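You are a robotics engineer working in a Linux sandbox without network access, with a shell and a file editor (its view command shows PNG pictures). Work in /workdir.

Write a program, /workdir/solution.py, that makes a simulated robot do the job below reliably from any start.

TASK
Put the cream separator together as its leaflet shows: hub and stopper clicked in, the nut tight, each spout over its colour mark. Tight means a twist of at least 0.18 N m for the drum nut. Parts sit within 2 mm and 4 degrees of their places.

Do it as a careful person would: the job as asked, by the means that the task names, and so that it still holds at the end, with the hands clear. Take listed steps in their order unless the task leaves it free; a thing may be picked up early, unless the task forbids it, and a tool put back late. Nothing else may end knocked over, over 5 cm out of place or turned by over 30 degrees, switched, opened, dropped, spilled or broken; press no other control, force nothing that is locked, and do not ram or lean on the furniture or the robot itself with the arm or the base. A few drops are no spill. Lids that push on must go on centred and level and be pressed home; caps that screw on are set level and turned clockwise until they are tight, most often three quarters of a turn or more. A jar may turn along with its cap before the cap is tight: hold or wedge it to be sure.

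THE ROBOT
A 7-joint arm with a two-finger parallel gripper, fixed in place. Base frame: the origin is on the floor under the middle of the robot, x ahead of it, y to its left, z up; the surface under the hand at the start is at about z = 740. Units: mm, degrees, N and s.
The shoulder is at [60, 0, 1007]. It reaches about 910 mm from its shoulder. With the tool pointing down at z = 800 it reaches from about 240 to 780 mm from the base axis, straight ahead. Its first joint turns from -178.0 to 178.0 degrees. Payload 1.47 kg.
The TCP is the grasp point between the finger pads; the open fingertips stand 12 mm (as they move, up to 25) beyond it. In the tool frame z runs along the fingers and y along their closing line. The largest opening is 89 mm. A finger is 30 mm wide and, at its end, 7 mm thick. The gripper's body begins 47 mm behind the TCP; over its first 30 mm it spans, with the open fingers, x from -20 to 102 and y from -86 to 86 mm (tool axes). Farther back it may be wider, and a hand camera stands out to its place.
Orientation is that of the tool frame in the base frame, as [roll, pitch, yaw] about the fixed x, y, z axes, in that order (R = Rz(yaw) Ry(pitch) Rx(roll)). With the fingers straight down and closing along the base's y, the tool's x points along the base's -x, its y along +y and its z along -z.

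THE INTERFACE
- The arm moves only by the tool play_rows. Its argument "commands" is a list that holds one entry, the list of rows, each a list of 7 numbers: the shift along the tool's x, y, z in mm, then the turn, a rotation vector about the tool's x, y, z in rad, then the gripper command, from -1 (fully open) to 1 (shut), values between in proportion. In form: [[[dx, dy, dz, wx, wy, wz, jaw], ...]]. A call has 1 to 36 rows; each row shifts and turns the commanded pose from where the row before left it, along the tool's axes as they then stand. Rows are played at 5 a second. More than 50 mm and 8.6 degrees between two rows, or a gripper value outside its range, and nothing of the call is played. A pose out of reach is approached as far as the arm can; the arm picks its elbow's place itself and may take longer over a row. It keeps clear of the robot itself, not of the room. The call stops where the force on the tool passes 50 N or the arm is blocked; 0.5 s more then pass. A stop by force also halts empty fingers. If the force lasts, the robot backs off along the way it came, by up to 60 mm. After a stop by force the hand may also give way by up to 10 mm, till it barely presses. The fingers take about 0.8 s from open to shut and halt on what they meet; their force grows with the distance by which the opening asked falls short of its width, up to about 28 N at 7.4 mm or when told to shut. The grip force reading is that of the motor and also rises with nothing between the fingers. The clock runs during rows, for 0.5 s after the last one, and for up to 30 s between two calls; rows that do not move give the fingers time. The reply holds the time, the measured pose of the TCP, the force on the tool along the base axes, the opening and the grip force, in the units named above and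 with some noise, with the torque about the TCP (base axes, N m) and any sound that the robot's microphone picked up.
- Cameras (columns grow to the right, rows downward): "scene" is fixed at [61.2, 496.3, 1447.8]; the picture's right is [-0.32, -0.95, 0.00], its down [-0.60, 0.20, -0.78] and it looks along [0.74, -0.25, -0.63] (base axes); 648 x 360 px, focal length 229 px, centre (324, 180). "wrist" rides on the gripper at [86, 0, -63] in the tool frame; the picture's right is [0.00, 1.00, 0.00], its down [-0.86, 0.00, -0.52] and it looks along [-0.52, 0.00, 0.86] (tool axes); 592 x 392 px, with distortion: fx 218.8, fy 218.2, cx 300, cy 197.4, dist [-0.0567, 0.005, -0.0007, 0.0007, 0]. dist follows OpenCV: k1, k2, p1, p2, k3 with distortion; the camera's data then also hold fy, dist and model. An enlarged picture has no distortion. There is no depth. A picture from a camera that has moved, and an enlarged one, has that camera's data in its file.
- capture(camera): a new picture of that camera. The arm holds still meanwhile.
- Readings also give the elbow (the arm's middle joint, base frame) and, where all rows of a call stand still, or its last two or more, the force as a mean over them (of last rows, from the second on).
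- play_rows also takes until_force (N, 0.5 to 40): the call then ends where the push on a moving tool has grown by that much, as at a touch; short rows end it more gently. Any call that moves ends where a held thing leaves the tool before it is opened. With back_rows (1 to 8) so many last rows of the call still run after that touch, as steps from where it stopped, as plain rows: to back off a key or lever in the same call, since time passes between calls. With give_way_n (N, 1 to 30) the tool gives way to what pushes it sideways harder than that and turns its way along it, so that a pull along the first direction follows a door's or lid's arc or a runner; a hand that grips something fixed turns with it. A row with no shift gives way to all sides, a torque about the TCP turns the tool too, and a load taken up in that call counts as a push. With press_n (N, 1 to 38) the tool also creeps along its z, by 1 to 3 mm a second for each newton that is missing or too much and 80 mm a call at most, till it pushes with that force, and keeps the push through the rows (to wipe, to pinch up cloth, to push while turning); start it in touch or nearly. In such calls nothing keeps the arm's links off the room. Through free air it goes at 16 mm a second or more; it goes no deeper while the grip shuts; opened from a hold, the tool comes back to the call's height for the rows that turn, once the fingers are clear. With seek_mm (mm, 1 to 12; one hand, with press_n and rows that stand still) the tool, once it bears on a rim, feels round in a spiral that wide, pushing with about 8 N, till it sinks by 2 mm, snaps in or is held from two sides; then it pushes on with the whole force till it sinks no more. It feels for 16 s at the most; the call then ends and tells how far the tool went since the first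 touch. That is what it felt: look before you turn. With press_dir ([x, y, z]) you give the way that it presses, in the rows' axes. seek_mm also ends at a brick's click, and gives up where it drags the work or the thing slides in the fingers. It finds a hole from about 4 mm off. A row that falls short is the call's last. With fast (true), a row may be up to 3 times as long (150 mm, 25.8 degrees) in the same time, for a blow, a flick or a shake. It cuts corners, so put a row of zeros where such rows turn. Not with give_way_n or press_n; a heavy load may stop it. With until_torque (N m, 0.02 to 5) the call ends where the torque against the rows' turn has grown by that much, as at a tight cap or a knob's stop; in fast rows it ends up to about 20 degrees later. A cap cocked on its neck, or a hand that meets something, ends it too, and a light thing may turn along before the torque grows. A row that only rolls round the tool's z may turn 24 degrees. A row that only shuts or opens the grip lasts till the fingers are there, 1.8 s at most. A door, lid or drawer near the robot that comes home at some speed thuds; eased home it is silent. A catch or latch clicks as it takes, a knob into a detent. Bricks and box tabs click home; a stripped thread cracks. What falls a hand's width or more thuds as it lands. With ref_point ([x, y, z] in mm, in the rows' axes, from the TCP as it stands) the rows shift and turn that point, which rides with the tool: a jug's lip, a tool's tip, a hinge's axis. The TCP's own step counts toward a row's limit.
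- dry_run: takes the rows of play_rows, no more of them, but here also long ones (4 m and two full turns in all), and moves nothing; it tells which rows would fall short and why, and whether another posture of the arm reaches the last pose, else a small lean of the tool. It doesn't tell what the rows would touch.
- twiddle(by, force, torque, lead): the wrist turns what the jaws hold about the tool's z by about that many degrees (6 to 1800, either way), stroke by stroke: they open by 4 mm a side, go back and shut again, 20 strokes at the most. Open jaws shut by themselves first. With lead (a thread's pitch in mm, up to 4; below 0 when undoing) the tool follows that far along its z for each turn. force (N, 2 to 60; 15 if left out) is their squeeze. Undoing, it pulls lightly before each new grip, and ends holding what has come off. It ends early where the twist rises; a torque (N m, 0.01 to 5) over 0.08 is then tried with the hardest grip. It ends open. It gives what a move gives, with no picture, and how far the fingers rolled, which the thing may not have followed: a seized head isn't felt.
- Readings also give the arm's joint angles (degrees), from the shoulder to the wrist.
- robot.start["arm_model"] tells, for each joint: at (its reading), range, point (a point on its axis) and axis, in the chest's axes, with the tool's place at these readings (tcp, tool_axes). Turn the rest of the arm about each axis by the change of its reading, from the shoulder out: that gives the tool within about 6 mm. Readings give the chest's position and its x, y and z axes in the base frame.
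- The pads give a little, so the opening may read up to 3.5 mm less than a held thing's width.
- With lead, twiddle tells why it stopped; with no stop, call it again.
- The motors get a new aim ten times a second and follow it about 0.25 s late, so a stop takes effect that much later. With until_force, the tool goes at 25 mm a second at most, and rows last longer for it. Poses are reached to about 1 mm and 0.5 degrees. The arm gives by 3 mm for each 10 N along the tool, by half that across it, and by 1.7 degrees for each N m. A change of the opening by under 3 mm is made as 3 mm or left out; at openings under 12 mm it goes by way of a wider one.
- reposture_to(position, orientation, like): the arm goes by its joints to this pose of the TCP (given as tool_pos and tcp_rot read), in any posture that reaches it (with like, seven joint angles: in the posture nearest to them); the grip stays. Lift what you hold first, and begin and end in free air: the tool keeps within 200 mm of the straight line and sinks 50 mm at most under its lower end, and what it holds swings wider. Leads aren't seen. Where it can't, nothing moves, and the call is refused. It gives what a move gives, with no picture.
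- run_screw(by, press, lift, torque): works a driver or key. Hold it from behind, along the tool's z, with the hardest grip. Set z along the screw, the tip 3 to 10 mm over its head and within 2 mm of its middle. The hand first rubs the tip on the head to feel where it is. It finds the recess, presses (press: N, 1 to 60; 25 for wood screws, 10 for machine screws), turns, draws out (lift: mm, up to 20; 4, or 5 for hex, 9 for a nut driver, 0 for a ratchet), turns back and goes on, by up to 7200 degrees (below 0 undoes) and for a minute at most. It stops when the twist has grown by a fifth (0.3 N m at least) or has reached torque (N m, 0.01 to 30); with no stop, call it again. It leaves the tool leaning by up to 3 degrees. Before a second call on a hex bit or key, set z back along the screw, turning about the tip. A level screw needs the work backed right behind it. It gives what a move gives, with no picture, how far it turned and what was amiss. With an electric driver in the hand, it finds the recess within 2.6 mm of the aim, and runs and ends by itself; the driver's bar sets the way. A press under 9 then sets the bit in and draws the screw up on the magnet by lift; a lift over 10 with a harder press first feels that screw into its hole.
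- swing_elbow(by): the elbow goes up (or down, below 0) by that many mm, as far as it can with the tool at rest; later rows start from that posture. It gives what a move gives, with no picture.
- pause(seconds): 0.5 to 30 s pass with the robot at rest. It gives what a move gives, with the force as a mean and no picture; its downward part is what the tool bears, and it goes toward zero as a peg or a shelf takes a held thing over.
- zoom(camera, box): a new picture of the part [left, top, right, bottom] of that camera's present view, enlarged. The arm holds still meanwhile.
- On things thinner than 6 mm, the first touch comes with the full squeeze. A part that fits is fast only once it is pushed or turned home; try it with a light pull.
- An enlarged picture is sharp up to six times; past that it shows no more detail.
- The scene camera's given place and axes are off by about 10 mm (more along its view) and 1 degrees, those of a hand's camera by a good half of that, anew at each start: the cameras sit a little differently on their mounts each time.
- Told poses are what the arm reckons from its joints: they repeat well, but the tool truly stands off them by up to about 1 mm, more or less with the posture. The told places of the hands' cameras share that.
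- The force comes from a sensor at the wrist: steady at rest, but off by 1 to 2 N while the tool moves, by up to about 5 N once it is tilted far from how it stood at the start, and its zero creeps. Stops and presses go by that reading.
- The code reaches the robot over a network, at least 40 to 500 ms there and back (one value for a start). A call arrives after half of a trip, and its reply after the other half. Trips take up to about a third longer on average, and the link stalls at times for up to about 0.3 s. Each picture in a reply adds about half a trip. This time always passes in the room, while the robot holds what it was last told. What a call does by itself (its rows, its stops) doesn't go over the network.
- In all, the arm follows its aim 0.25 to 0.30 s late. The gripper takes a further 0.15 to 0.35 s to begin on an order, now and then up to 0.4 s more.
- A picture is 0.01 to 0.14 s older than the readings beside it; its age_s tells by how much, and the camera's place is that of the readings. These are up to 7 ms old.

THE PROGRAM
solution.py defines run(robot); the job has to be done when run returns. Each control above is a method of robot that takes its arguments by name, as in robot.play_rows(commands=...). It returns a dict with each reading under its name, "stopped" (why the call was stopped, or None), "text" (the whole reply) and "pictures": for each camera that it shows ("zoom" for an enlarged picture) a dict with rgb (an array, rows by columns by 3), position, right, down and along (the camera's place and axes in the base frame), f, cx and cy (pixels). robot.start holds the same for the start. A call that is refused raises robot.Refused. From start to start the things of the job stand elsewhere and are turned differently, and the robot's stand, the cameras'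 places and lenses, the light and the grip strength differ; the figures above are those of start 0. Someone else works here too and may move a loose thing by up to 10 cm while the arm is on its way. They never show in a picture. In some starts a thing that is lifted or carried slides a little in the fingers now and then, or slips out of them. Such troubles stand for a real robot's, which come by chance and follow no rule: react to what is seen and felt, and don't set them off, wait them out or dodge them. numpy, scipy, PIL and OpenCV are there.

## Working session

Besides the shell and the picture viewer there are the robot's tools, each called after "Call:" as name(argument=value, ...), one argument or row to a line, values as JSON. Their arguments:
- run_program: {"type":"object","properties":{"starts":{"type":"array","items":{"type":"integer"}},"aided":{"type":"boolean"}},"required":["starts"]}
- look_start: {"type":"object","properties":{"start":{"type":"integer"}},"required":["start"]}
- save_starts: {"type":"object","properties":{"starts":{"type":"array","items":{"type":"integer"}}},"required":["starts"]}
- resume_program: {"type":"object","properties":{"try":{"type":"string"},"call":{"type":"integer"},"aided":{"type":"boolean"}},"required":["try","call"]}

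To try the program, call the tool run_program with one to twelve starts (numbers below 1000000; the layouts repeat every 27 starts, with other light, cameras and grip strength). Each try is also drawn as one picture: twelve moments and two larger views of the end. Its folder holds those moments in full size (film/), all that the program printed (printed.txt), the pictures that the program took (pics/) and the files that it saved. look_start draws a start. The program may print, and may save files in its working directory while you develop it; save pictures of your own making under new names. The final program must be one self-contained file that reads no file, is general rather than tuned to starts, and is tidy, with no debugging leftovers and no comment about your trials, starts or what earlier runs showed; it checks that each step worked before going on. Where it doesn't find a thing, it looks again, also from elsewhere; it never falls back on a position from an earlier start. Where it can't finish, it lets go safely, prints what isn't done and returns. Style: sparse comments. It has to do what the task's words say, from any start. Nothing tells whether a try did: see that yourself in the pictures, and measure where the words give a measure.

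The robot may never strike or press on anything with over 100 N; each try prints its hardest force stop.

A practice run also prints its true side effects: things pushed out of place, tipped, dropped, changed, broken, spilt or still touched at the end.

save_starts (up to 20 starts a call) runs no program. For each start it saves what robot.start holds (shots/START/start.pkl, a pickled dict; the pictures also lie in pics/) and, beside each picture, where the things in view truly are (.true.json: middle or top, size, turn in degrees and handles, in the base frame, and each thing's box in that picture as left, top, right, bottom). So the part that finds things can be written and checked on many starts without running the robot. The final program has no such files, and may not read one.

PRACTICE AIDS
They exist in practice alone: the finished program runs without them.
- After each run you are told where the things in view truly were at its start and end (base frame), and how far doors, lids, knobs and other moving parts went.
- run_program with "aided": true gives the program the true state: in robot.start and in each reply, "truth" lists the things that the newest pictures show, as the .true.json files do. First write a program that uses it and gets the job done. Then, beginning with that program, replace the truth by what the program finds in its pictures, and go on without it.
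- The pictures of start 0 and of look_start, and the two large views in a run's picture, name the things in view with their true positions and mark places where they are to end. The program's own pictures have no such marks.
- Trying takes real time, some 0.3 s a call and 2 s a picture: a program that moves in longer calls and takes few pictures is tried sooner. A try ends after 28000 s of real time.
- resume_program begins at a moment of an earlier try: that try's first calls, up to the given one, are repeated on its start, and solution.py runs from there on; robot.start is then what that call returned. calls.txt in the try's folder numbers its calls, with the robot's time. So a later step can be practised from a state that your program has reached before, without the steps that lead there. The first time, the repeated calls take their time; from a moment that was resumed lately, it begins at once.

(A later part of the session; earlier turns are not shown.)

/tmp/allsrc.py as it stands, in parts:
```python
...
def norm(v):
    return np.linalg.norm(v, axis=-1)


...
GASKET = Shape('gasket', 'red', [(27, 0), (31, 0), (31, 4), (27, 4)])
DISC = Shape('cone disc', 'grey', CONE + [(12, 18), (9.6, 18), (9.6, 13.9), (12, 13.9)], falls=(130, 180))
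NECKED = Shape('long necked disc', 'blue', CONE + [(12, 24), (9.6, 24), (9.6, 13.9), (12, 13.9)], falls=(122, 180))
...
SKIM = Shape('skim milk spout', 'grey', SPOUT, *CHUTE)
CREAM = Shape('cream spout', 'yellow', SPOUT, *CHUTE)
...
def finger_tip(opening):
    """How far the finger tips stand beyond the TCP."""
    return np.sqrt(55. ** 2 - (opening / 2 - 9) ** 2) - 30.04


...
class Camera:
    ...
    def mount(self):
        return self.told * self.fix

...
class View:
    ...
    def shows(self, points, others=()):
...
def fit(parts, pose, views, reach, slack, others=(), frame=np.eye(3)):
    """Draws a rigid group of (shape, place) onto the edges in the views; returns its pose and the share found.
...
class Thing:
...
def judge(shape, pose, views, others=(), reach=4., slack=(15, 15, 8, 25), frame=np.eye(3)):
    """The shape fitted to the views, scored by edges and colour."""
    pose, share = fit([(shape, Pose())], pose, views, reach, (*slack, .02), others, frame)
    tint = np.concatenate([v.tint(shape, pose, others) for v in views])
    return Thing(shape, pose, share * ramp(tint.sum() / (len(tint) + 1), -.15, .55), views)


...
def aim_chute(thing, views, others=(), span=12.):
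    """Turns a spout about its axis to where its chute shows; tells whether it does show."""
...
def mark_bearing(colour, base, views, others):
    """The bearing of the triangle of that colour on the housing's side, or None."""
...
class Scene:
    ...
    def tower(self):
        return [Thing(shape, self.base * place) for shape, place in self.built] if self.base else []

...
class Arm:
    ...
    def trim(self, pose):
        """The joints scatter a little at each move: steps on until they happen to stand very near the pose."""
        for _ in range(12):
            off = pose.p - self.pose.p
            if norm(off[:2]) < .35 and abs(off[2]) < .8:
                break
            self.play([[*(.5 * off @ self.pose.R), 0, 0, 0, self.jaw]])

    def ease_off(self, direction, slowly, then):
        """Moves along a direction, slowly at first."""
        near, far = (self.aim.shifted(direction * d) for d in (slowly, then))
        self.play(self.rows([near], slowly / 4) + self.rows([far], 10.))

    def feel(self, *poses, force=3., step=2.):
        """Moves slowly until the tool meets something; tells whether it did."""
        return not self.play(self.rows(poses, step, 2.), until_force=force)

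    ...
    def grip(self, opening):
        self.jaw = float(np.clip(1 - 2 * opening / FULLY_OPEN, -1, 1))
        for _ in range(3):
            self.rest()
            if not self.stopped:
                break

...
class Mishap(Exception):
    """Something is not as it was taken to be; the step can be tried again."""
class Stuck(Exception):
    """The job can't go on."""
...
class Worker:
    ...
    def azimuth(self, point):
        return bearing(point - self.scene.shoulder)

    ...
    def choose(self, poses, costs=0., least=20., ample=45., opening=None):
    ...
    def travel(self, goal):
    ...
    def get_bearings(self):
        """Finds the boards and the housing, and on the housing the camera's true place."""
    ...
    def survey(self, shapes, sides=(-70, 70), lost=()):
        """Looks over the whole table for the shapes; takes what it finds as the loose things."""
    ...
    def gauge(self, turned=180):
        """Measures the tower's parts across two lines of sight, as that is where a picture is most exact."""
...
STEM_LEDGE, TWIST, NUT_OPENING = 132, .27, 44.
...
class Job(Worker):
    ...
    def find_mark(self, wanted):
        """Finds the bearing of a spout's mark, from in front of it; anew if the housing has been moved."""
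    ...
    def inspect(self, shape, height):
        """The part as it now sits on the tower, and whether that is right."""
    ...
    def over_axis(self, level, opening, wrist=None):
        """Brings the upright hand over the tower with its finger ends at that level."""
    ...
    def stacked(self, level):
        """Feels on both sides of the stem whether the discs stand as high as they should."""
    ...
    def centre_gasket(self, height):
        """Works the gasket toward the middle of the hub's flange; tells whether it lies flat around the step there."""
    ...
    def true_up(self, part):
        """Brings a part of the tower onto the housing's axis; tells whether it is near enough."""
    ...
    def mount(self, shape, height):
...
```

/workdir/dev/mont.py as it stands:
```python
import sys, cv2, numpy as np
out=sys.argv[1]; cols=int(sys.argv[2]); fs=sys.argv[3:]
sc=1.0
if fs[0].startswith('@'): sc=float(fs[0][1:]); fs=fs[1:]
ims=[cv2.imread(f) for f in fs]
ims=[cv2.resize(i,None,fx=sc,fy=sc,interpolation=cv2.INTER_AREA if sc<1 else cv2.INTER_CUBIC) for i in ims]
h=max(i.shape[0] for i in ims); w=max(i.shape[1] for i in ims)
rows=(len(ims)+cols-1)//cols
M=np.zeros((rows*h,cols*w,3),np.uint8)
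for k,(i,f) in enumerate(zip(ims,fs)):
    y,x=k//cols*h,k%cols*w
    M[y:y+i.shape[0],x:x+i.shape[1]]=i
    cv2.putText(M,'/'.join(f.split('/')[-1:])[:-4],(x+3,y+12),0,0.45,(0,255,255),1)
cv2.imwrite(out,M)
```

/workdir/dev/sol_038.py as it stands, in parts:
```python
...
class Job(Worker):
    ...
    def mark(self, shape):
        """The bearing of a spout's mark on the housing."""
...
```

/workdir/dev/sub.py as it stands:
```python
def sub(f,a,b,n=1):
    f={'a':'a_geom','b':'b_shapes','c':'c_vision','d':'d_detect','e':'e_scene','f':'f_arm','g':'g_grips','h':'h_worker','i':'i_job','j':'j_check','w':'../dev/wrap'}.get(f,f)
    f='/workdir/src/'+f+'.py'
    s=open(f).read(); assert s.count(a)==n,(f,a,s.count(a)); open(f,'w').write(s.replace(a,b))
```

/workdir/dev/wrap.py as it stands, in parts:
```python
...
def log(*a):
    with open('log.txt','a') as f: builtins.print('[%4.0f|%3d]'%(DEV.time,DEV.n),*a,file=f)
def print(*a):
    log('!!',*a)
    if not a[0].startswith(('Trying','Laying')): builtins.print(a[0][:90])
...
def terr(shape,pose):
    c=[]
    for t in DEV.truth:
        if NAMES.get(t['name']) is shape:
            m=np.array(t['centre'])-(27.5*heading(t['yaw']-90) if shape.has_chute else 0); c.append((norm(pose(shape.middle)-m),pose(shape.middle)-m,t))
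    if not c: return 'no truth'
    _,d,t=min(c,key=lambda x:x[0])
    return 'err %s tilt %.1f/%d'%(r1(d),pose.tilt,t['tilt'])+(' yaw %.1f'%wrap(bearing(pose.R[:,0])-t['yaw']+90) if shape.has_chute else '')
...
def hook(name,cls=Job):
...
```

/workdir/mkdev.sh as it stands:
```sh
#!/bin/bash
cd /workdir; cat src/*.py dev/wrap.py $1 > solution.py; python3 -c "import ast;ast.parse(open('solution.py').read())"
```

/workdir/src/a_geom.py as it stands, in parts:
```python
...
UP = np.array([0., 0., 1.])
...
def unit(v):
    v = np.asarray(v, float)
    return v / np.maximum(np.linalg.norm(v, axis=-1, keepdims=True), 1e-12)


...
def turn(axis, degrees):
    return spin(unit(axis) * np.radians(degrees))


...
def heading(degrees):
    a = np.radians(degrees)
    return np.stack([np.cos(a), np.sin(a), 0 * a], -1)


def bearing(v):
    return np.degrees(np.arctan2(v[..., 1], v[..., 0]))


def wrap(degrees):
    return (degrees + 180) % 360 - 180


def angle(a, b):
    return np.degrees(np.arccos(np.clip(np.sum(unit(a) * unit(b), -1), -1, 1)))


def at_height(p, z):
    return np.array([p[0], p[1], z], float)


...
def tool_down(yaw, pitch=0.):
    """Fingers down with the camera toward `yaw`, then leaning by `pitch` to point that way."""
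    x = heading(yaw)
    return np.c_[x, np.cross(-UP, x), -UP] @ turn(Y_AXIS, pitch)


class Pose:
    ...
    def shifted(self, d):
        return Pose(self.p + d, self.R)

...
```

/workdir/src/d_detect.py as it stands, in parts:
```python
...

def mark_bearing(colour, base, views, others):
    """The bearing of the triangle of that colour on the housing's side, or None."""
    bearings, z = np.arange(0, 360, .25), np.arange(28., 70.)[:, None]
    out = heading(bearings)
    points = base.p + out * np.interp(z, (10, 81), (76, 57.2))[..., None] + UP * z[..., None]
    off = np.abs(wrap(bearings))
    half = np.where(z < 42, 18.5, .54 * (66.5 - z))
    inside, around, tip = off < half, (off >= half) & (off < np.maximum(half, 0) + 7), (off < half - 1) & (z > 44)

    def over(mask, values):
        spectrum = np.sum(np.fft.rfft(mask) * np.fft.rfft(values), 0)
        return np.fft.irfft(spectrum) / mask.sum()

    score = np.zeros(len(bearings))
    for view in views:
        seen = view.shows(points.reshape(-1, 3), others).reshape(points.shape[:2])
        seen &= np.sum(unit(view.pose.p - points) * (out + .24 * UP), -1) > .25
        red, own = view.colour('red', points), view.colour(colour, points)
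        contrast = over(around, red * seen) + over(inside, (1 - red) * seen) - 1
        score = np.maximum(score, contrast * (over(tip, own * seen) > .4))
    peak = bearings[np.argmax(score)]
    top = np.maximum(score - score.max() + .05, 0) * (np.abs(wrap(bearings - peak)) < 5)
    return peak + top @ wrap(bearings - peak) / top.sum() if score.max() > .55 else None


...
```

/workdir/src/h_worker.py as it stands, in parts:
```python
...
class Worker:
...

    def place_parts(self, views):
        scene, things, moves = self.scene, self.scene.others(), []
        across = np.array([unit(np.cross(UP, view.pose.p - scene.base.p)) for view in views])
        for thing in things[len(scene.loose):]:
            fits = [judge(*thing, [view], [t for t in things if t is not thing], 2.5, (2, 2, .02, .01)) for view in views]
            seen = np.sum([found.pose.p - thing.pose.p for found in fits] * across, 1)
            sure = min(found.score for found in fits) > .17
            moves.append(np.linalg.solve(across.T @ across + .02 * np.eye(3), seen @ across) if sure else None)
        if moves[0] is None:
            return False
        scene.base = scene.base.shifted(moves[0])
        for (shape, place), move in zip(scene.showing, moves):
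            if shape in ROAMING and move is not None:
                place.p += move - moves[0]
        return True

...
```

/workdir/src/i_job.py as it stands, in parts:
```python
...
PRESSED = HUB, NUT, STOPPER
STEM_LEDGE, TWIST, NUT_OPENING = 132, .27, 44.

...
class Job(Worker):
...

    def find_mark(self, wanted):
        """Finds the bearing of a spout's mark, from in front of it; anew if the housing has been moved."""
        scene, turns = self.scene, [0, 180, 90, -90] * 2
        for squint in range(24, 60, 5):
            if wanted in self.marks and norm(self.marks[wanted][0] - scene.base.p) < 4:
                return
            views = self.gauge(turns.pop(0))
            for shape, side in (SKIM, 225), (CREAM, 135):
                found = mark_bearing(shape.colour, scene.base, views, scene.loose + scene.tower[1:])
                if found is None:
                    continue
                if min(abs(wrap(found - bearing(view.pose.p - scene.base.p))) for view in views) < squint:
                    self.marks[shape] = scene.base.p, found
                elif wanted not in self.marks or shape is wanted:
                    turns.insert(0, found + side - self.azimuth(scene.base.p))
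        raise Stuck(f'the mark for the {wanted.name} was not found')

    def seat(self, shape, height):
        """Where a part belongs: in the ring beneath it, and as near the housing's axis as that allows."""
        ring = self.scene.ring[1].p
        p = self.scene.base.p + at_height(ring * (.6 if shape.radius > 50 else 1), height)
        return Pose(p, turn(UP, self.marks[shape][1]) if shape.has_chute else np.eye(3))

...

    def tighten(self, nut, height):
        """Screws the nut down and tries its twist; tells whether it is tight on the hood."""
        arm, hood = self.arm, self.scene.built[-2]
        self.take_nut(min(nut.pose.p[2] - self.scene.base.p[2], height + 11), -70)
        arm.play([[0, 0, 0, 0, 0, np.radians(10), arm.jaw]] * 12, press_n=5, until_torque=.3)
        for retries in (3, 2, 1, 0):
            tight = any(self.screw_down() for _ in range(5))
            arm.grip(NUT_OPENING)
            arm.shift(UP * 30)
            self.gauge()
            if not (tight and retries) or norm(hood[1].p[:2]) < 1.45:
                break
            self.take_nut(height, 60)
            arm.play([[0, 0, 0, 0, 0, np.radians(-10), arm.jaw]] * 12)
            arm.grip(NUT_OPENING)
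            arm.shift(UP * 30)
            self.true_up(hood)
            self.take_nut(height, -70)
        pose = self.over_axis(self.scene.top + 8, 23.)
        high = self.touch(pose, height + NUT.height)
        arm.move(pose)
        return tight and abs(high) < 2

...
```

```bash
cd /workdir; cat dev/sub.py; cat > /tmp/e.py <<'E'
from sub import sub
sub('d','''def mark_bearing(colour, base, views, others):
    """The bearing of the triangle of that colour on the housing's side, or None."""
    bearings, z = np.arange(0, 360, .25), np.arange(28., 70.)[:, None]
    out = heading(bearings)
    points = base.p + out * np.interp(z, (10, 81), (76, 57.2))[..., None] + UP * z[..., None]
''','''def mark_bearing(colour, views, bases, others):
    """The bearing of the triangle of that colour on the housing's side, or None."""
    bearings, z = np.arange(0, 360, .25), np.arange(28., 70.)[:, None]
    out = heading(bearings)
    side = out * np.interp(z, (10, 81), (76, 57.2))[..., None] + UP * z[..., None]
''')
sub('d','''    for view in views:
        seen = view.shows(points.reshape(-1, 3), others)''','''    for view, base in zip(views, bases):
        points = base.p + side
        seen = view.shows(points.reshape(-1, 3), others)''')
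sub('h','''    def place_parts(self, views):
        scene, things, moves = self.scene, self.scene.others(), []
        across = np.array([unit(np.cross(UP, view.pose.p - scene.base.p)) for view in views])
        for thing in things[len(scene.loose):]:
            fits = [judge(*thing, [view], [t for t in things if t is not thing], 2.5, (2, 2, .02, .01)) for view in views]
''','''    def as_shown(self, view):
        """The tower's place in one picture, which is off by a little and differently in each posture of the arm."""
        scene = self.scene
        across = unit(np.cross(UP, view.pose.p - scene.base.p))
        fits = [fit(scene.showing, scene.base.shifted(d * across), [view], 2.5, (2, 2, .02, .01, .01), scene.loose)
                for d in (0, -2.5, 2.5)]
        return Pose(max(fits, key=lambda result: result[1])[0].p)

    def place_parts(self, views):
        scene, things, moves = self.scene, self.scene.others(), []
        across = np.array([unit(np.cross(UP, view.pose.p - scene.base.p)) for view in views])
        shifts = [self.as_shown(view).p - scene.base.p for view in views]
        for thing in things[len(scene.loose):]:
            others = [other for other in things if other is not thing]
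            fits = [judge(thing.shape, thing.pose.shifted(shift), [view], others, 2.5, (2, 2, .02, .01))
                    for view, shift in zip(views, shifts)]
''')
sub('i','''            for shape, side in (SKIM, 225), (CREAM, 135):
                found = mark_bearing(shape.colour, scene.base, views, scene.loose + scene.tower[1:])
''','''            bases = [self.as_shown(view) for view in views]
            for shape, side in (SKIM, 225), (CREAM, 135):
                found = mark_bearing(shape.colour, views, bases, scene.loose + scene.tower[1:])
''')
sub('i','''    def tighten(self, nut, height):''','''    def aim_spouts(self):
        """The rings may creep round while others are put on them: turns each spout back over its mark."""
        scene, disturbed = self.scene, False
        spouts = [part for part in scene.built if part[0].has_chute]
        for _ in range(8):
            for shape, _ in spouts:
                self.find_mark(shape)
            views = self.gauge(self.marks[SKIM][1] + 225 - self.azimuth(scene.base.p))
            astray = [(part, off) for part in spouts if abs(off := self.sight_chute(*part, views)) > 2]
            if astray:
                self.turn_spout(*astray[0][0], astray[0][1])
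            elif not disturbed:
                return
            else:
                self.true_up(scene.built[-1])
            disturbed = bool(astray)
        raise Stuck('the spouts do not stay over their marks')

    def sight_chute(self, shape, place, views):
        """Brings a spout's bearing up to date; tells how far it is from its mark's."""
        view = min(views, key=lambda view: angle(view.pose.p - self.scene.base.p, place.R[:, 0]))
        spout = Thing(shape, self.as_shown(view) * place)
        others = [thing for thing in self.scene.others() if thing.shape is not shape]
        if not any(aim_chute(spout, [view], others, span) for span in (12., 60.)):
            raise Mishap(f'the chute of the {shape.name} does not show')
        place.R = spout.pose.R
        return wrap(bearing(place.R[:, 0]) - self.marks[shape][1])

    def turn_spout(self, shape, place, off):
        """Pinches the chute where it ought to be, leaning out to pass the bowl."""
        arm, step = self.arm, np.clip(off, -11, 11)
        toward, opening = bearing(place.R[:, 0]) - step, 34 + 3.9 * abs(step)
        point = self.scene.base(at_height(96 * heading(toward), place.p[2] + 14))
        poses = [Pose(point, tool_down(toward, lean) @ turn(UP, flip)) * Pose(UP * (11 - finger_tip(opening)))
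                 for lean, flip in product(range(-70, 1, 6), (0, 180))]
        pose = self.choose(poses, 0., 1., 6., opening)
        arm.grip(opening)
        self.travel(pose * Pose(-45 * UP))
        if not arm.feel(pose, step=3.):
            arm.trim(pose)
            arm.grip(CHUTE_WIDTH - .5)
            arm.grip(CHUTE_WIDTH + 14)
        arm.ease_off(-pose.axis, 20, 50)

    def tighten(self, nut, height):''')
sub('i','''STEM_LEDGE, TWIST, NUT_OPENING = 132, .27, 44.''','''STEM_LEDGE, TWIST, NUT_OPENING, CHUTE_WIDTH = 132, .27, 44., 19.8''')
E
./py /tmp/e.py; cat src/a_geom.py | sed -n 1,133p | grep -n -A8 "def tool_down"; python3 --version
```

```text
def sub(f,a,b,n=1):
    f={'a':'a_geom','b':'b_shapes','c':'c_vision','d':'d_detect','e':'e_scene','f':'f_arm','g':'g_grips','h':'h_worker','i':'i_job','j':'j_check','w':'../dev/wrap'}.get(f,f)
    f='/workdir/src/'+f+'.py'
    s=open(f).read(); assert s.count(a)==n,(f,a,s.count(a)); open(f,'w').write(s.replace(a,b))
70:def tool_down(yaw, pitch=0.):
71-    """Fingers down with the camera toward `yaw`, then leaning by `pitch` to point that way."""
72-    x = heading(yaw)
73-    return np.c_[x, np.cross(-UP, x), -UP] @ turn(Y_AXIS, pitch)
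74-
75-
76-class Pose:
77-    def __init__(self, p=(0, 0, 0), R=np.eye(3)):
78-        self.p, self.R = np.array(p, float), np.array(R, float)
Python 3.13.15
```

```bash
cd /workdir; cat > /tmp/e.py <<'E'
from sub import sub
sub('i','''        pose = self.over_axis(self.scene.top + 14, 23.)
        for _ in range(3):''','''        pose = self.over_axis(self.scene.top + 14, 22.)
        for _ in range(3):''')
sub('i','''        if (self.centre_gasket(height) if shape is GASKET else
                shape in (DISC, NECKED) and abs(self.stacked(height + shape.height)) < 2):
            scene.built.append((shape, place))
            return True
        thing, right = self.inspect(shape, height)
''','''        high = self.stacked(height + shape.height) if shape in (DISC, NECKED) else None
        if self.centre_gasket(height) if shape is GASKET else high is not None and abs(high) < 2:
            scene.built.append((shape, place))
            return True
        thing, right = self.inspect(shape, height)
''')
sub('i','''        if right and shape not in (GASKET, DISC, NECKED):
''','''        if right and shape not in (GASKET, DISC) and not (shape is NECKED and high > 0):
''')
sub('i','''    def assemble(self):
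        self.get_bearings()
        self.survey([shape for shape, _ in self.steps])
        while self.steps:
            self.mount(*self.steps[0])
            self.steps.pop(0)
''','''    def persist(self, step, *details):
        """Does a step, over again after a mishap."""
        for _ in range(3):
            try:
                return step(*details)
            except (Mishap, self.robot.Refused) as mishap:
                print(f'Trying again: {mishap}.')
        return step(*details)

    def assemble(self):
        self.persist(self.get_bearings)
        self.persist(self.survey, [shape for shape, _ in self.steps])
        while self.steps:
            self.mount(*self.steps[0])
            self.steps.pop(0)
        self.persist(self.aim_spouts)
''')
sub('i','''        print(f'Stopped: {trouble}. Not put on: {", ".join(shape.name for shape, _ in job.steps)}.')''','''        left = ', '.join(shape.name for shape, _ in job.steps) or 'the check of the spouts'
        print(f'Stopped: {trouble}. Not done: {left}.')''')
sub('w','''@hook('holds_twist')''','''@hook('sight_chute')
def _(j,r,sh,pl,views): log('  chute',sh.name,'%+.1f'%r,terr(sh,j.scene.base*pl))
@hook('turn_spout')
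def _(j,r,sh,pl,off): log('  turned',sh.name,'%+.1f'%off,'tool tilt %.0f'%angle(j.arm.pose.axis,-UP))
@hook('holds_twist')''')
E
./py /tmp/e.py; cat > /tmp/tw.py <<'E'
RESUME='/workdir/runs/055_start23/state687.pkl'
def tweak(j): j.marks={}
E
./mkdev.sh /tmp/tw.py
```

```text
(no output)
```

Call:
resume_program(
  try="055_start23",
  call=687,
  aided=true,
)

```text
start 23: the program ran to its end; ended at 1942 s after 35 calls; force stops 0; side effects: none; picture: runs/059_start23/film.png
truly, at the start (base frame, mm): separator housing middle [407.0, 428.0, 790.0], turned -45.0 degrees; rubber gasket middle [166.0, 543.0, 760.0], turned -41.0 degrees; cone disc middle [43.0, 730.0, 757.0], turned -86.0 degrees; cone disc middle [229.0, 680.0, 759.0], turned -24.0 degrees; cone disc middle [-19.0, 662.0, 755.0], turned 19.0 degrees; cone disc middle [260.0, 535.0, 759.0], turned 30.0 degrees; cone disc middle [177.0, 471.0, 759.0], turned -63.0 degrees; long necked disc middle [171.0, 621.0, 762.0], turned 171.0 degrees; drum hood middle [331.0, 754.0, 777.0], turned -13.0 degrees; skim milk spout middle [477.0, 229.0, 771.0], turned 93.0 degrees; cream spout middle [571.0, 96.0, 771.0], turned 35.0 degrees; float chamber middle [205.0, 813.0, 766.0], turned 47.0 degrees; hollow float middle [761.0, 137.0, 753.0], turned -134.0 degrees; milk bowl middle [609.0, 304.0, 783.0], turned -45.0 degrees; drum hub middle [396.0, 671.0, 765.0], turned 78.0 degrees; drum nut middle [241.0, 434.0, 753.0], turned -90.0 degrees
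truly, at the end (base frame, mm): separator housing middle [407.0, 428.0, 790.0], turned -45.0 degrees; skim milk spout middle [379.0, 430.0, 851.0], turned -95.0 degrees; cream spout middle [404.0, 401.0, 887.0], turned -6.0 degrees; float chamber middle [407.0, 428.0, 918.0], turned -4.0 degrees; milk bowl middle [407.0, 428.0, 961.0], turned -25.0 degrees; milk stopper middle [407.0, 428.0, 973.0], turned -156.0 degrees
Stopped: the mark for the skim milk spout was not found. Not done: the check of the spouts
```

```bash
cd /workdir; dev/lg 059_start23 | cut -c1-170; ls runs/059_start23/ | head -30; python3 dev/mont.py /tmp/m.png 3 @0.6 $(ls runs/059_start23/o*tower.jpg | head -6)
```

```text
[4] tower True 0.31 [405.9,428.2,740.2] err [-1.1,0.2,0.3] tilt 0.0/0
[4] gauge [(-230,39),(-127,40)] err [0.8,0.3,0.3] ti skim mi +0.5-0.4 cream s +0.2+0.4 float c -0.4+0.1 milk bo -0.7-0.8 stopper -1.1-0.4
[8] tower True 0.44 [406.2,428.4,740.2] err [-0.8,0.4,0.3] tilt 0.0/0
[8] gauge [(-64,29),(69,29)] err [-0.7,-1.2,0.3] skim mi -0.3+0.5 cream s -0.8+1.8 float c -0.8+1.3 milk bo -0.5+0.6 stopper -0.6+0.8
[12] tower True 0.46 [405.6,427.4,740.2] err [-1.4,-0.6,0.3] tilt 0.0/0
[12] gauge [(-64,29),(-140,39)] err [-1.9,-0.7,0.3] skim mi +0.4+0.3 cream s -0.2+1.7 float c +0.2+1.1 milk bo +0.7+0.4 stopper +0.1+0.7
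[17] tower True 0.48 [405.1,427.3,740.2] err [-1.9,-0.7,0.3] tilt 0.0/0
[17] gauge [(70,29),(-230,39)] err [-1.7,0.2,0.3] t skim mi +0.4-0.1 cream s +0.2+0.7 float c -0.1+0.4 milk bo +0.4-0.6 stopper +0.1-0.1
[21] tower True 0.33 [405.5,428.3,740.2] err [-1.5,0.3,0.3] tilt 0.0/0
[21] gauge [(-230,39),(-127,40)] err [0.6,0.4,0.3] ti skim mi +0.5-0.5 cream s +0.2+0.3 float c -0.3+0.0 milk bo -0.6-0.9 stopper -1.0-0.5
[25] tower True 0.46 [406.0,428.5,740.2] err [-1.0,0.5,0.3] tilt 0.0/0
[25] gauge [(-64,29),(69,29)] err [-1.0,-0.8,0.3] skim mi -0.2+0.5 cream s +0.3+0.1 float c -0.7+1.2 milk bo -0.4+0.5 stopper -0.7+0.8
[29] tower True 0.45 [405.7,427.7,740.2] err [-1.3,-0.3,0.3] tilt 0.0/0
[29] gauge [(-65,29),(-140,39)] err [-1.6,-0.1,0.3] skim mi +0.2-0.2 cream s +0.4-0.4 float c +0.0+0.6 milk bo +0.6-0.3 stopper -0.2+0.0
[34] tower True 0.45 [405.4,427.9,740.2] err [-1.6,-0.1,0.3] tilt 0.0/0
[34] gauge [(69,29),(-230,39)] err [-1.5,0.2,0.3] t skim mi +0.3-0.2 cream s +0.1+0.6 float c -0.1+0.4 milk bo +0.4-0.6 stopper -0.0-0.3
[34] !! Stopped: the mark for the skim milk spout was not found. Not done: the check of the spouts.
[35] end,real 2590 s
calls.txt
film
film.png
log.txt
o004_tower.jpg
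o008_tower.jpg
o012_tower.jpg
o017_tower.jpg
o021_tower.jpg
o025_tower.jpg
o029_tower.jpg
o034_tower.jpg
pics
pics.pkl
printed.txt
solution.py
```

View /tmp/m.png

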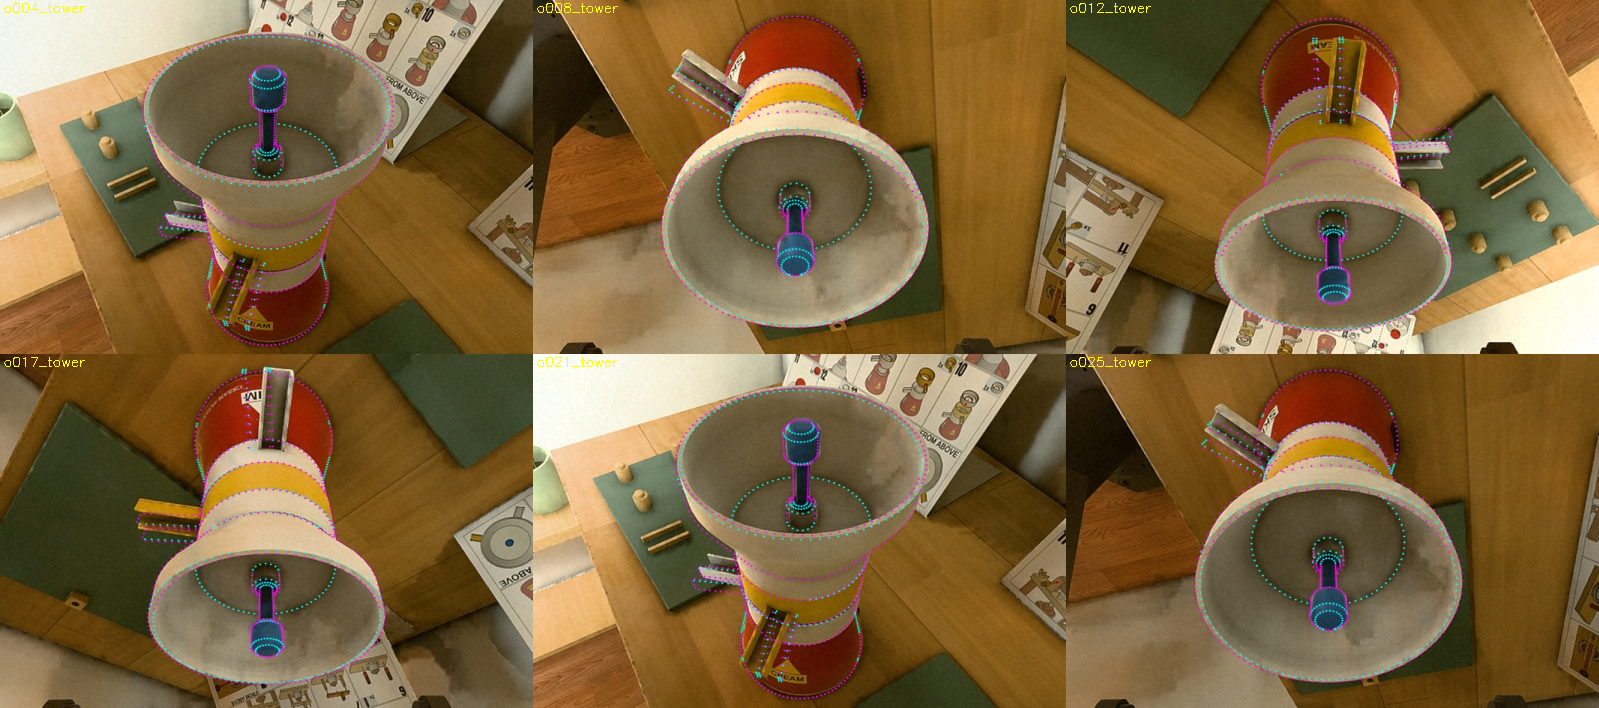

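```bash
cd /workdir; cat > /tmp/e.py <<'E'
from sub import sub
s=open('/workdir/src/i_job.py').read()
a=s.index('    def find_mark'); b=s.index('    def seat(self')
sub('i',s[a:b],'''    def find_mark(self, wanted):
        """Finds the bearing of a spout's mark, from as near its front as may be; anew if the housing was moved."""
        scene, turns = self.scene, [0, 180, 90, -90, 30, 210, 120, -60]
        past_chute = 22 * any(shape.has_chute for shape, _ in scene.built)
        for squint in range(24, 64, 5):
            if wanted in self.marks and norm(self.marks[wanted][0] - scene.base.p) < 6:
                return
            views, past_chute = self.gauge(turns.pop(0)), -past_chute
            bases = [self.as_shown(view) for view in views]
            for shape, side in (SKIM, 225), (CREAM, 135):
                found = mark_bearing(shape.colour, views, bases, scene.loose + scene.tower[1:])
                if found is not None:
                    turns.insert(0, found + side + past_chute - self.azimuth(scene.base.p))
                    if min(abs(wrap(found - bearing(view.pose.p - scene.base.p))) for view in views) < squint:
                        self.marks[shape] = scene.base.p, found
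        raise Stuck(f'the mark for the {wanted.name} was not found')

''')
E
./py /tmp/e.py; ./mkdev.sh /tmp/tw.py
```

```text
(no output)
```

Call:
resume_program(
  try="055_start23",
  call=687,
  aided=true,
)

```text
start 23: the program ran to its end; ended at 2059 s after 90 calls; force stops 0; side effects: none; picture: runs/060_start23/film.png
truly, at the start (base frame, mm): separator housing middle [407.0, 428.0, 790.0], turned -45.0 degrees; rubber gasket middle [166.0, 543.0, 760.0], turned -41.0 degrees; cone disc middle [43.0, 730.0, 757.0], turned -86.0 degrees; cone disc middle [229.0, 680.0, 759.0], turned -24.0 degrees; cone disc middle [-19.0, 662.0, 755.0], turned 19.0 degrees; cone disc middle [260.0, 535.0, 759.0], turned 30.0 degrees; cone disc middle [177.0, 471.0, 759.0], turned -63.0 degrees; long necked disc middle [171.0, 621.0, 762.0], turned 171.0 degrees; drum hood middle [331.0, 754.0, 777.0], turned -13.0 degrees; skim milk spout middle [477.0, 229.0, 771.0], turned 93.0 degrees; cream spout middle [571.0, 96.0, 771.0], turned 35.0 degrees; float chamber middle [205.0, 813.0, 766.0], turned 47.0 degrees; hollow float middle [761.0, 137.0, 753.0], turned -134.0 degrees; milk bowl middle [609.0, 304.0, 783.0], turned -45.0 degrees; drum hub middle [396.0, 671.0, 765.0], turned 78.0 degrees; drum nut middle [241.0, 434.0, 753.0], turned -90.0 degrees
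truly, at the end (base frame, mm): separator housing middle [407.0, 428.0, 790.0], turned -45.0 degrees; skim milk spout middle [379.0, 429.0, 851.0], turned -90.0 degrees; cream spout middle [406.0, 402.0, 887.0], turned -1.0 degrees; float chamber middle [406.0, 429.0, 918.0], turned 1.0 degrees; milk bowl middle [407.0, 427.0, 961.0], turned -21.0 degrees; milk stopper middle [407.0, 427.0, 973.0], turned -152.0 degrees
The cream separator is put together.
```

```bash
cd /workdir; dev/lg 060_start23 | grep -v "tower True" | cut -c1-170
```

```text
[4] gauge [(-230,39),(-127,40)] err [0.6,0.4,0.3] ti skim mi +0.4-0.4 cream s +0.1+0.4 float c -0.4+0.1 milk bo -0.7-0.7 stopper -0.9-0.4
[8] gauge [(-64,29),(69,29)] err [-0.9,-0.8,0.3] skim mi -0.0+0.4 cream s -0.5+1.8 float c -0.4+1.1 milk bo -0.3+0.5 stopper -0.5+1.0
[12] gauge [(-64,29),(-139,39)] err [-1.7,-0.8,0.3] skim mi +0.2+0.4 cream s -0.3+1.7 float c +0.1+1.2 milk bo +0.6+0.4 stopper -0.0+0.9
[17] gauge [(70,29),(-230,39)] err [-1.7,0.3,0.3] t skim mi +0.3-0.3 cream s +0.1+0.6 float c -0.1+0.2 milk bo +0.4-0.8 stopper +0.1-0.4
[21] gauge [(-112,40),(-200,39)] err [0.8,2.5,0.3] ti skim mi -0.3-0.9 cream s -1.0-0.5 float c -1.0-0.8 milk bo -1.1-2.2 stopper -1.6-2.0
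[21] mark 180.7 rel -44.3
[21] mark 268.8 rel 43.8
[26] gauge [(-231,38),(-139,38)] err [-1.7,0.1,0.3] t skim mi +0.4-0.2 cream s +0.2+0.6 float c +0.2+0.3 milk bo +0.7-0.6 stopper +0.1-0.3
[26] chute skim milk spout -6.7 err [-0.7,0.2,0.2] tilt 0.0/0 yaw -1.0
[26] chute cream spout -4.3 err [-1.4,0.3,0.2] tilt 0.0/0 yaw 0.5
[34] turned skim milk spout -6.7 tool tilt 58
[34] mark 180.7 rel -44.3
[34] mark 268.8 rel 43.8
[39] gauge [(127,40),(-140,39)] err [-2.1,-0.4,0.3] skim mi +0.7-0.5 cream s +1.0+0.1 float c -0.2-0.4 milk bo +0.3-0.8 stopper -0.3-0.6
[39] chute skim milk spout -1.2 err [-0.9,-1.9,0.2] tilt 0.0/0 yaw -0.5
[39] chute cream spout -0.3 err [-0.6,-1.8,0.2] tilt 0.0/0 yaw -0.5
[43] gauge [(-65,29),(69,29)] err [-1.4,-0.3,0.3] skim mi +0.1+1.6 cream s -0.2+1.3 float c -0.7+1.2 milk bo -0.5+0.6 stopper -1.0+1.1
[55] nudge 131 [0.0,0.0,198.5]
[60] gauge [(-65,29),(70,29)] err [-1.8,-0.5,0.3] skim mi +0.3+2.1 cream s -0.1+1.9 float c -0.7+1.8 milk bo -0.1+0.7 stopper -0.6+1.2
[79] nudge 115 [0.4,-0.5,198.5]
[84] gauge [(-64,29),(70,29)] err [-1.5,-0.6,0.3] skim mi +0.3+1.9 cream s -0.2+1.7 float c -0.3+1.0 milk bo +0.1-0.1 stopper -0.3+0.4
[84] mark 180.7 rel -44.3
[84] mark 268.8 rel 43.8
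[89] gauge [(-230,38),(-140,39)] err [-2.0,0.6,0.3] t skim mi +0.5+1.1 cream s +0.7+1.5 float c -0.3-0.0 milk bo +0.6-1.3 stopper -0.1-0.9
[89] chute skim milk spout -0.7 err [-1.0,0.7,0.2] tilt 0.0/0 yaw 0.0
[89] chute cream spout -1.8 err [-0.7,0.7,0.2] tilt 0.0/0 yaw -2.0
[89] !! The cream separator is put together.
[90] end,real 285 s
```

```bash
cd /workdir; ./mkdev.sh; free -m; df -h /workdir | tail -1
```

```text
               total        used        free      shared  buff/cache   available
Mem:            3984         371        3559          13         284        3613
Swap:              0           0           0
/dev/vda        252G  7.1G   75G   9% /
```

Call:
run_program(
  starts=[5,7,8,11,15,6,10,16],
  aided=true,
)

```text
start 5: the program ran to its end; ended at 1542 s after 657 calls; force stops 0; side effects: none; picture: runs/061_start5/film.png
truly, at the start (base frame, mm): separator housing middle [295.0, 392.0, 790.0], turned -41.0 degrees; rubber gasket middle [73.0, 493.0, 760.0], turned -42.0 degrees; cone disc middle [10.0, 682.0, 767.0], turned -41.0 degrees; cone disc middle [32.0, 595.0, 759.0], turned -158.0 degrees; cone disc middle [125.0, 519.0, 763.0], turned 141.0 degrees; cone disc middle [203.0, 511.0, 767.0], turned -41.0 degrees; cone disc middle [235.0, 596.0, 759.0], turned -107.0 degrees; long necked disc middle [24.0, 461.0, 760.0], turned -167.0 degrees; drum hood middle [200.0, 728.0, 777.0], turned 59.0 degrees; skim milk spout middle [399.0, 190.0, 771.0], turned 90.0 degrees; cream spout middle [528.0, 1.0, 771.0], turned 30.0 degrees; float chamber middle [93.0, 807.0, 763.0], turned -12.0 degrees; hollow float middle [599.0, 193.0, 758.0], turned 167.0 degrees; milk bowl middle [581.0, 356.0, 781.0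], turned 45.0 degrees; drum hub middle [314.0, 629.0, 765.0], turned -128.0 degrees; drum nut middle [107.0, 437.0, 756.0], turned -121.0 degrees
truly, at the end (base frame, mm): separator housing middle [295.0, 392.0, 790.0], turned -41.0 degrees; skim milk spout middle [268.0, 389.0, 851.0], turned -86.0 degrees; cream spout middle [298.0, 364.0, 887.0], turned 4.0 degrees; float chamber middle [295.0, 392.0, 918.0], turned -153.0 degrees; milk bowl middle [294.0, 392.0, 961.0], turned 65.0 degrees; milk stopper middle [294.0, 392.0, 973.0], turned -63.0 degrees
The cream separator is put together.

start 7: the program ran to its end; ended at 1570 s after 607 calls; force stops 0; side effects: none; picture: runs/061_start7/film.png
truly, at the start (base frame, mm): separator housing middle [314.0, 419.0, 790.0], turned -44.0 degrees; rubber gasket middle [93.0, 532.0, 760.0], turned -48.0 degrees; cone disc middle [-38.0, 692.0, 759.0], turned 78.0 degrees; cone disc middle [108.0, 662.0, 767.0], turned -48.0 degrees; cone disc middle [166.0, 599.0, 767.0], turned -48.0 degrees; cone disc middle [224.0, 535.0, 767.0], turned -48.0 degrees; cone disc middle [58.0, 487.0, 758.0], turned -5.0 degrees; long necked disc middle [35.0, 595.0, 770.0], turned -48.0 degrees; drum hood middle [239.0, 682.0, 777.0], turned -48.0 degrees; skim milk spout middle [392.0, 235.0, 771.0], turned -44.0 degrees; cream spout middle [539.0, 80.0, 771.0], turned -134.0 degrees; float chamber middle [190.0, 792.0, 766.0], turned 123.0 degrees; hollow float middle [716.0, 281.0, 756.0], turned -124.0 degrees; milk bowl middle [603.0, 399.0, 782.0], turned -54.0 degrees; drum hub middle [308.0, 645.0, 770.0], turned 168.0 degrees; drum nut middle [138.0, 394.0, 751.0], turned 55.0 degrees
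truly, at the end (base frame, mm): separator housing middle [314.0, 419.0, 790.0], turned -44.0 degrees; skim milk spout middle [286.0, 419.0, 851.0], turned -89.0 degrees; cream spout middle [314.0, 392.0, 887.0], turned 1.0 degrees; float chamber middle [314.0, 419.0, 918.0], turned 62.0 degrees; milk bowl middle [314.0, 418.0, 961.0], turned -34.0 degrees; milk stopper middle [314.0, 418.0, 973.0], turned -38.0 degrees
The cream separator is put together.

start 8: the program ran to its end; ended at 1554 s after 631 calls; force stops 0; side effects: none; picture: runs/061_start8/film.png
truly, at the start (base frame, mm): separator housing middle [442.0, 322.0, 790.0], turned -45.0 degrees; rubber gasket middle [208.0, 419.0, 760.0], turned -40.0 degrees; cone disc middle [187.0, 365.0, 758.0], turned -169.0 degrees; cone disc middle [31.0, 512.0, 756.0], turned -33.0 degrees; cone disc middle [237.0, 569.0, 759.0], turned -54.0 degrees; cone disc middle [338.0, 441.0, 767.0], turned -40.0 degrees; cone disc middle [92.0, 587.0, 759.0], turned 2.0 degrees; long necked disc middle [105.0, 454.0, 762.0], turned 115.0 degrees; drum hood middle [365.0, 652.0, 775.0], turned -168.0 degrees; skim milk spout middle [543.0, 151.0, 771.0], turned 92.0 degrees; cream spout middle [633.0, 15.0, 771.0], turned 34.0 degrees; float chamber middle [250.0, 753.0, 762.0], turned -153.0 degrees; hollow float middle [802.0, 41.0, 754.0], turned -169.0 degrees; milk bowl middle [714.0, 280.0, 783.0], turned -140.0 degrees; drum hub middle [477.0, 560.0, 764.0], turned 18.0 degrees; drum nut middle [300.0, 340.0, 756.0], turned 31.0 degrees
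truly, at the end (base frame, mm): separator housing middle [442.0, 322.0, 790.0], turned -45.0 degrees; skim milk spout middle [415.0, 322.0, 851.0], turned -89.0 degrees; cream spout middle [442.0, 295.0, 887.0], turned 0.0 degrees; float chamber middle [443.0, 322.0, 918.0], turned 147.0 degrees; milk bowl middle [442.0, 322.0, 961.0], turned -120.0 degrees; milk stopper middle [442.0, 322.0, 973.0], turned 149.0 degrees
The cream separator is put together.

start 11: the program ran to its end; ended at 1841 s after 740 calls; force stops 0; side effects: none; picture: runs/061_start11/film.png
truly, at the start (base frame, mm): separator housing middle [458.0, 61.0, 790.0], turned -92.0 degrees; rubber gasket middle [384.0, 297.0, 760.0], turned -90.0 degrees; cone disc middle [383.0, 298.0, 767.0], turned -124.0 degrees; cone disc middle [571.0, 323.0, 759.0], turned 2.0 degrees; cone disc middle [526.0, 392.0, 759.0], turned 6.0 degrees; cone disc middle [485.0, 211.0, 767.0], turned -90.0 degrees; cone disc middle [473.0, 521.0, 755.0], turned 48.0 degrees; long necked disc middle [385.0, 383.0, 770.0], turned -90.0 degrees; drum hood middle [653.0, 316.0, 777.0], turned -73.0 degrees; skim milk spout middle [431.0, -113.0, 771.0], turned -90.0 degrees; cream spout middle [422.0, -281.0, 771.0], turned -13.0 degrees; float chamber middle [669.0, 471.0, 763.0], turned -58.0 degrees; hollow float middle [661.0, -395.0, 754.0], turned -24.0 degrees; milk bowl middle [663.0, -167.0, 783.0], turned 7.0 degrees; drum hub middle [637.0, 203.0, 765.0], turned 122.0 degrees; drum nut middle [325.0, 196.0, 752.0], turned 6.0 degrees
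truly, at the end (base frame, mm): separator housing middle [458.0, 61.0, 790.0], turned -92.0 degrees; skim milk spout middle [439.0, 80.0, 851.0], turned -137.0 degrees; cream spout middle [438.0, 42.0, 887.0], turned -47.0 degrees; float chamber middle [458.0, 61.0, 918.0], turned -160.0 degrees; milk bowl middle [458.0, 61.0, 961.0], turned 27.0 degrees; milk stopper middle [458.0, 61.0, 973.0], turned -61.0 degrees
The cream separator is put together.

start 15: the program ran to its end; ended at 1623 s after 665 calls; force stops 0; side effects: none; picture: runs/061_start15/film.png
truly, at the start (base frame, mm): separator housing middle [407.0, 357.0, 790.0], turned -45.0 degrees; rubber gasket middle [169.0, 449.0, 760.0], turned -41.0 degrees; cone disc middle [106.0, 637.0, 767.0], turned -41.0 degrees; cone disc middle [140.0, 556.0, 759.0], turned 15.0 degrees; cone disc middle [375.0, 645.0, 755.0], turned 141.0 degrees; cone disc middle [278.0, 420.0, 759.0], turned 158.0 degrees; cone disc middle [34.0, 607.0, 759.0], turned -142.0 degrees; long necked disc middle [101.0, 469.0, 762.0], turned 100.0 degrees; drum hood middle [233.0, 511.0, 777.0], turned 112.0 degrees; skim milk spout middle [520.0, 171.0, 771.0], turned 88.0 degrees; cream spout middle [601.0, 29.0, 771.0], turned 30.0 degrees; float chamber middle [220.0, 690.0, 766.0], turned 120.0 degrees; hollow float middle [763.0, 132.0, 758.0], turned 152.0 degrees; milk bowl middle [707.0, 274.0, 783.0], turned -57.0 degrees; drum hub middle [433.0, 547.0, 759.0], turned -85.0 degrees; drum nut middle [202.0, 378.0, 756.0], turned 33.0 degrees
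truly, at the end (base frame, mm): separator housing middle [407.0, 357.0, 790.0], turned -45.0 degrees; skim milk spout middle [379.0, 357.0, 851.0], turned -89.0 degrees; cream spout middle [408.0, 330.0, 887.0], turned 1.0 degrees; float chamber middle [407.0, 358.0, 918.0], turned 100.0 degrees; milk bowl middle [406.0, 357.0, 961.0], turned -37.0 degrees; milk stopper middle [406.0, 357.0, 973.0], turned 151.0 degrees
The cream separator is put together.

start 6: the program ran to its end; ended at 1550 s after 579 calls; force stops 0; side effects: none; picture: runs/061_start6/film.png
truly, at the start (base frame, mm): separator housing middle [590.0, 65.0, 790.0], turned -90.0 degrees; rubber gasket middle [487.0, 313.0, 760.0], turned -86.0 degrees; cone disc middle [608.0, 548.0, 755.0], turned -24.0 degrees; cone disc middle [581.0, 406.0, 767.0], turned -86.0 degrees; cone disc middle [637.0, 338.0, 759.0], turned -180.0 degrees; cone disc middle [560.0, 214.0, 759.0], turned -89.0 degrees; cone disc middle [436.0, 479.0, 759.0], turned -81.0 degrees; long necked disc middle [481.0, 399.0, 770.0], turned -86.0 degrees; drum hood middle [780.0, 335.0, 773.0], turned 160.0 degrees; skim milk spout middle [538.0, -135.0, 771.0], turned 53.0 degrees; cream spout middle [523.0, -297.0, 771.0], turned -5.0 degrees; float chamber middle [757.0, 489.0, 764.0], turned 45.0 degrees; hollow float middle [681.0, -320.0, 758.0], turned -172.0 degrees; milk bowl middle [747.0, -166.0, 783.0], turned 87.0 degrees; drum hub middle [699.0, 250.0, 770.0], turned 33.0 degrees; drum nut middle [467.0, 198.0, 756.0], turned 42.0 degrees
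truly, at the end (base frame, mm): separator housing middle [590.0, 65.0, 790.0], turned -90.0 degrees; skim milk spout middle [571.0, 84.0, 851.0], turned -135.0 degrees; cream spout middle [571.0, 45.0, 887.0], turned -44.0 degrees; float chamber middle [591.0, 65.0, 918.0], turned -56.0 degrees; milk bowl middle [590.0, 65.0, 961.0], turned 107.0 degrees; milk stopper middle [590.0, 65.0, 973.0], turned -51.0 degrees
The cream separator is put together.

start 10: the program ran to its end; ended at 942 s after 393 calls; force stops 1, the hardest at 50 N; side effects: none; picture: runs/061_start10/film.png
truly, at the start (base frame, mm): separator housing middle [490.0, 15.0, 790.0], turned -90.0 degrees; rubber gasket middle [425.0, 274.0, 760.0], turned -96.0 degrees; cone disc middle [515.0, 483.0, 757.0], turned -14.0 degrees; cone disc middle [483.0, 264.0, 759.0], turned 27.0 degrees; cone disc middle [580.0, 252.0, 759.0], turned 170.0 degrees; cone disc middle [516.0, 178.0, 767.0], turned -96.0 degrees; cone disc middle [401.0, 478.0, 756.0], turned -75.0 degrees; long necked disc middle [434.0, 360.0, 770.0], turned -96.0 degrees; drum hood middle [669.0, 258.0, 777.0], turned 104.0 degrees; skim milk spout middle [402.0, -219.0, 771.0], turned 54.0 degrees; cream spout middle [391.0, -382.0, 771.0], turned -4.0 degrees; float chamber middle [659.0, 441.0, 766.0], turned 85.0 degrees; hollow float middle [670.0, -381.0, 754.0], turned 86.0 degrees; milk bowl middle [552.0, -245.0, 783.0], turned -84.0 degrees; drum hub middle [626.0, 171.0, 790.0], turned -96.0 degrees; drum nut middle [398.0, 161.0, 756.0], turned -117.0 degrees
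truly, at the end (base frame, mm): separator housing middle [490.0, 15.0, 790.0], turned -90.0 degrees; rubber gasket middle [489.0, 15.0, 834.0], turned -144.0 degrees; long necked disc middle [489.0, 15.0, 871.0], turned -125.0 degrees; drum hood middle [489.0, 16.0, 863.0], turned 102.0 degrees; skim milk spout middle [402.0, -219.0, 771.0], turned 54.0 degrees; cream spout middle [391.0, -382.0, 771.0], turned -4.0 degrees; float chamber middle [661.0, 442.0, 766.0], turned 84.0 degrees; hollow float middle [670.0, -381.0, 754.0], turned 86.0 degrees; milk bowl middle [552.0, -245.0, 783.0], turned -84.0 degrees; drum hub middle [490.0, 15.0, 864.0], turned -96.0 degrees; drum nut middle [398.0, 163.0, 756.0], turned -117.0 degrees; drum board middle [540.0, 307.0, 758.0], turned -96.0 degrees; spout board middle [485.0, -292.0, 752.0], turned -84.0 degrees
Stopped: there is no room to lay down the hood. Not done: hood, nut, skim milk spout, crea
Setting it down where it is: there is no room to lay down the hood.

start 16: the program ran to its end; ended at 867 s after 339 calls; force stops 0; side effects: sep hub is still touched; picture: runs/061_start16/film.png
truly, at the start (base frame, mm): separator housing middle [440.0, -35.0, 790.0], turned -90.0 degrees; rubber gasket middle [327.0, 206.0, 760.0], turned -85.0 degrees; cone disc middle [372.0, 424.0, 758.0], turned 100.0 degrees; cone disc middle [468.0, 311.0, 759.0], turned 116.0 degrees; cone disc middle [356.0, 303.0, 759.0], turned -126.0 degrees; cone disc middle [469.0, 111.0, 759.0], turned 157.0 degrees; cone disc middle [455.0, 390.0, 759.0], turned -165.0 degrees; long necked disc middle [277.0, 238.0, 762.0], turned -88.0 degrees; drum hood middle [558.0, 207.0, 777.0], turned -124.0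 degrees; skim milk spout middle [379.0, -227.0, 771.0], turned 46.0 degrees; cream spout middle [345.0, -386.0, 771.0], turned -12.0 degrees; float chamber middle [590.0, 358.0, 765.0], turned -73.0 degrees; hollow float middle [612.0, -469.0, 756.0], turned 100.0 degrees; milk bowl middle [602.0, -245.0, 783.0], turned -15.0 degrees; drum hub middle [569.0, 119.0, 765.0], turned -174.0 degrees; drum nut middle [304.0, 78.0, 755.0], turned -23.0 degrees
truly, at the end (base frame, mm): separator housing middle [434.0, -35.0, 790.0], turned -92.0 degrees; rubber gasket middle [436.0, -35.0, 889.0], turned -109.0 degrees; cone disc middle [372.0, 425.0, 757.0], turned 101.0 degrees; cone disc middle [502.0, 73.0, 749.0], turned -1.0 degrees; cone disc middle [504.0, 73.0, 754.0], turned -154.0 degrees; cone disc middle [436.0, -35.0, 898.0], turned 168.0 degrees; cone disc middle [455.0, 390.0, 759.0], turned -165.0 degrees; long necked disc middle [277.0, 238.0, 762.0], turned -88.0 degrees; drum hood middle [558.0, 208.0, 777.0], turned -124.0 degrees; skim milk spout middle [379.0, -227.0, 771.0], turned 46.0 degrees; cream spout middle [345.0, -386.0, 771.0], turned -12.0 degrees; float chamber middle [590.0, 358.0, 765.0], turned -73.0 degrees; hollow float middle [612.0, -469.0, 756.0], turned 100.0 degrees; milk bowl middle [602.0, -245.0, 783.0], turned -15.0 degrees; drum hub middle [437.0, -35.0, 919.0], turned -113.0 degrees; drum nut middle [304.0, 77.0, 754.0], turned -24.0 degrees
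Stopped: the cone disc could not be put on. Not done: cone disc, cone disc, cone disc, lon
```

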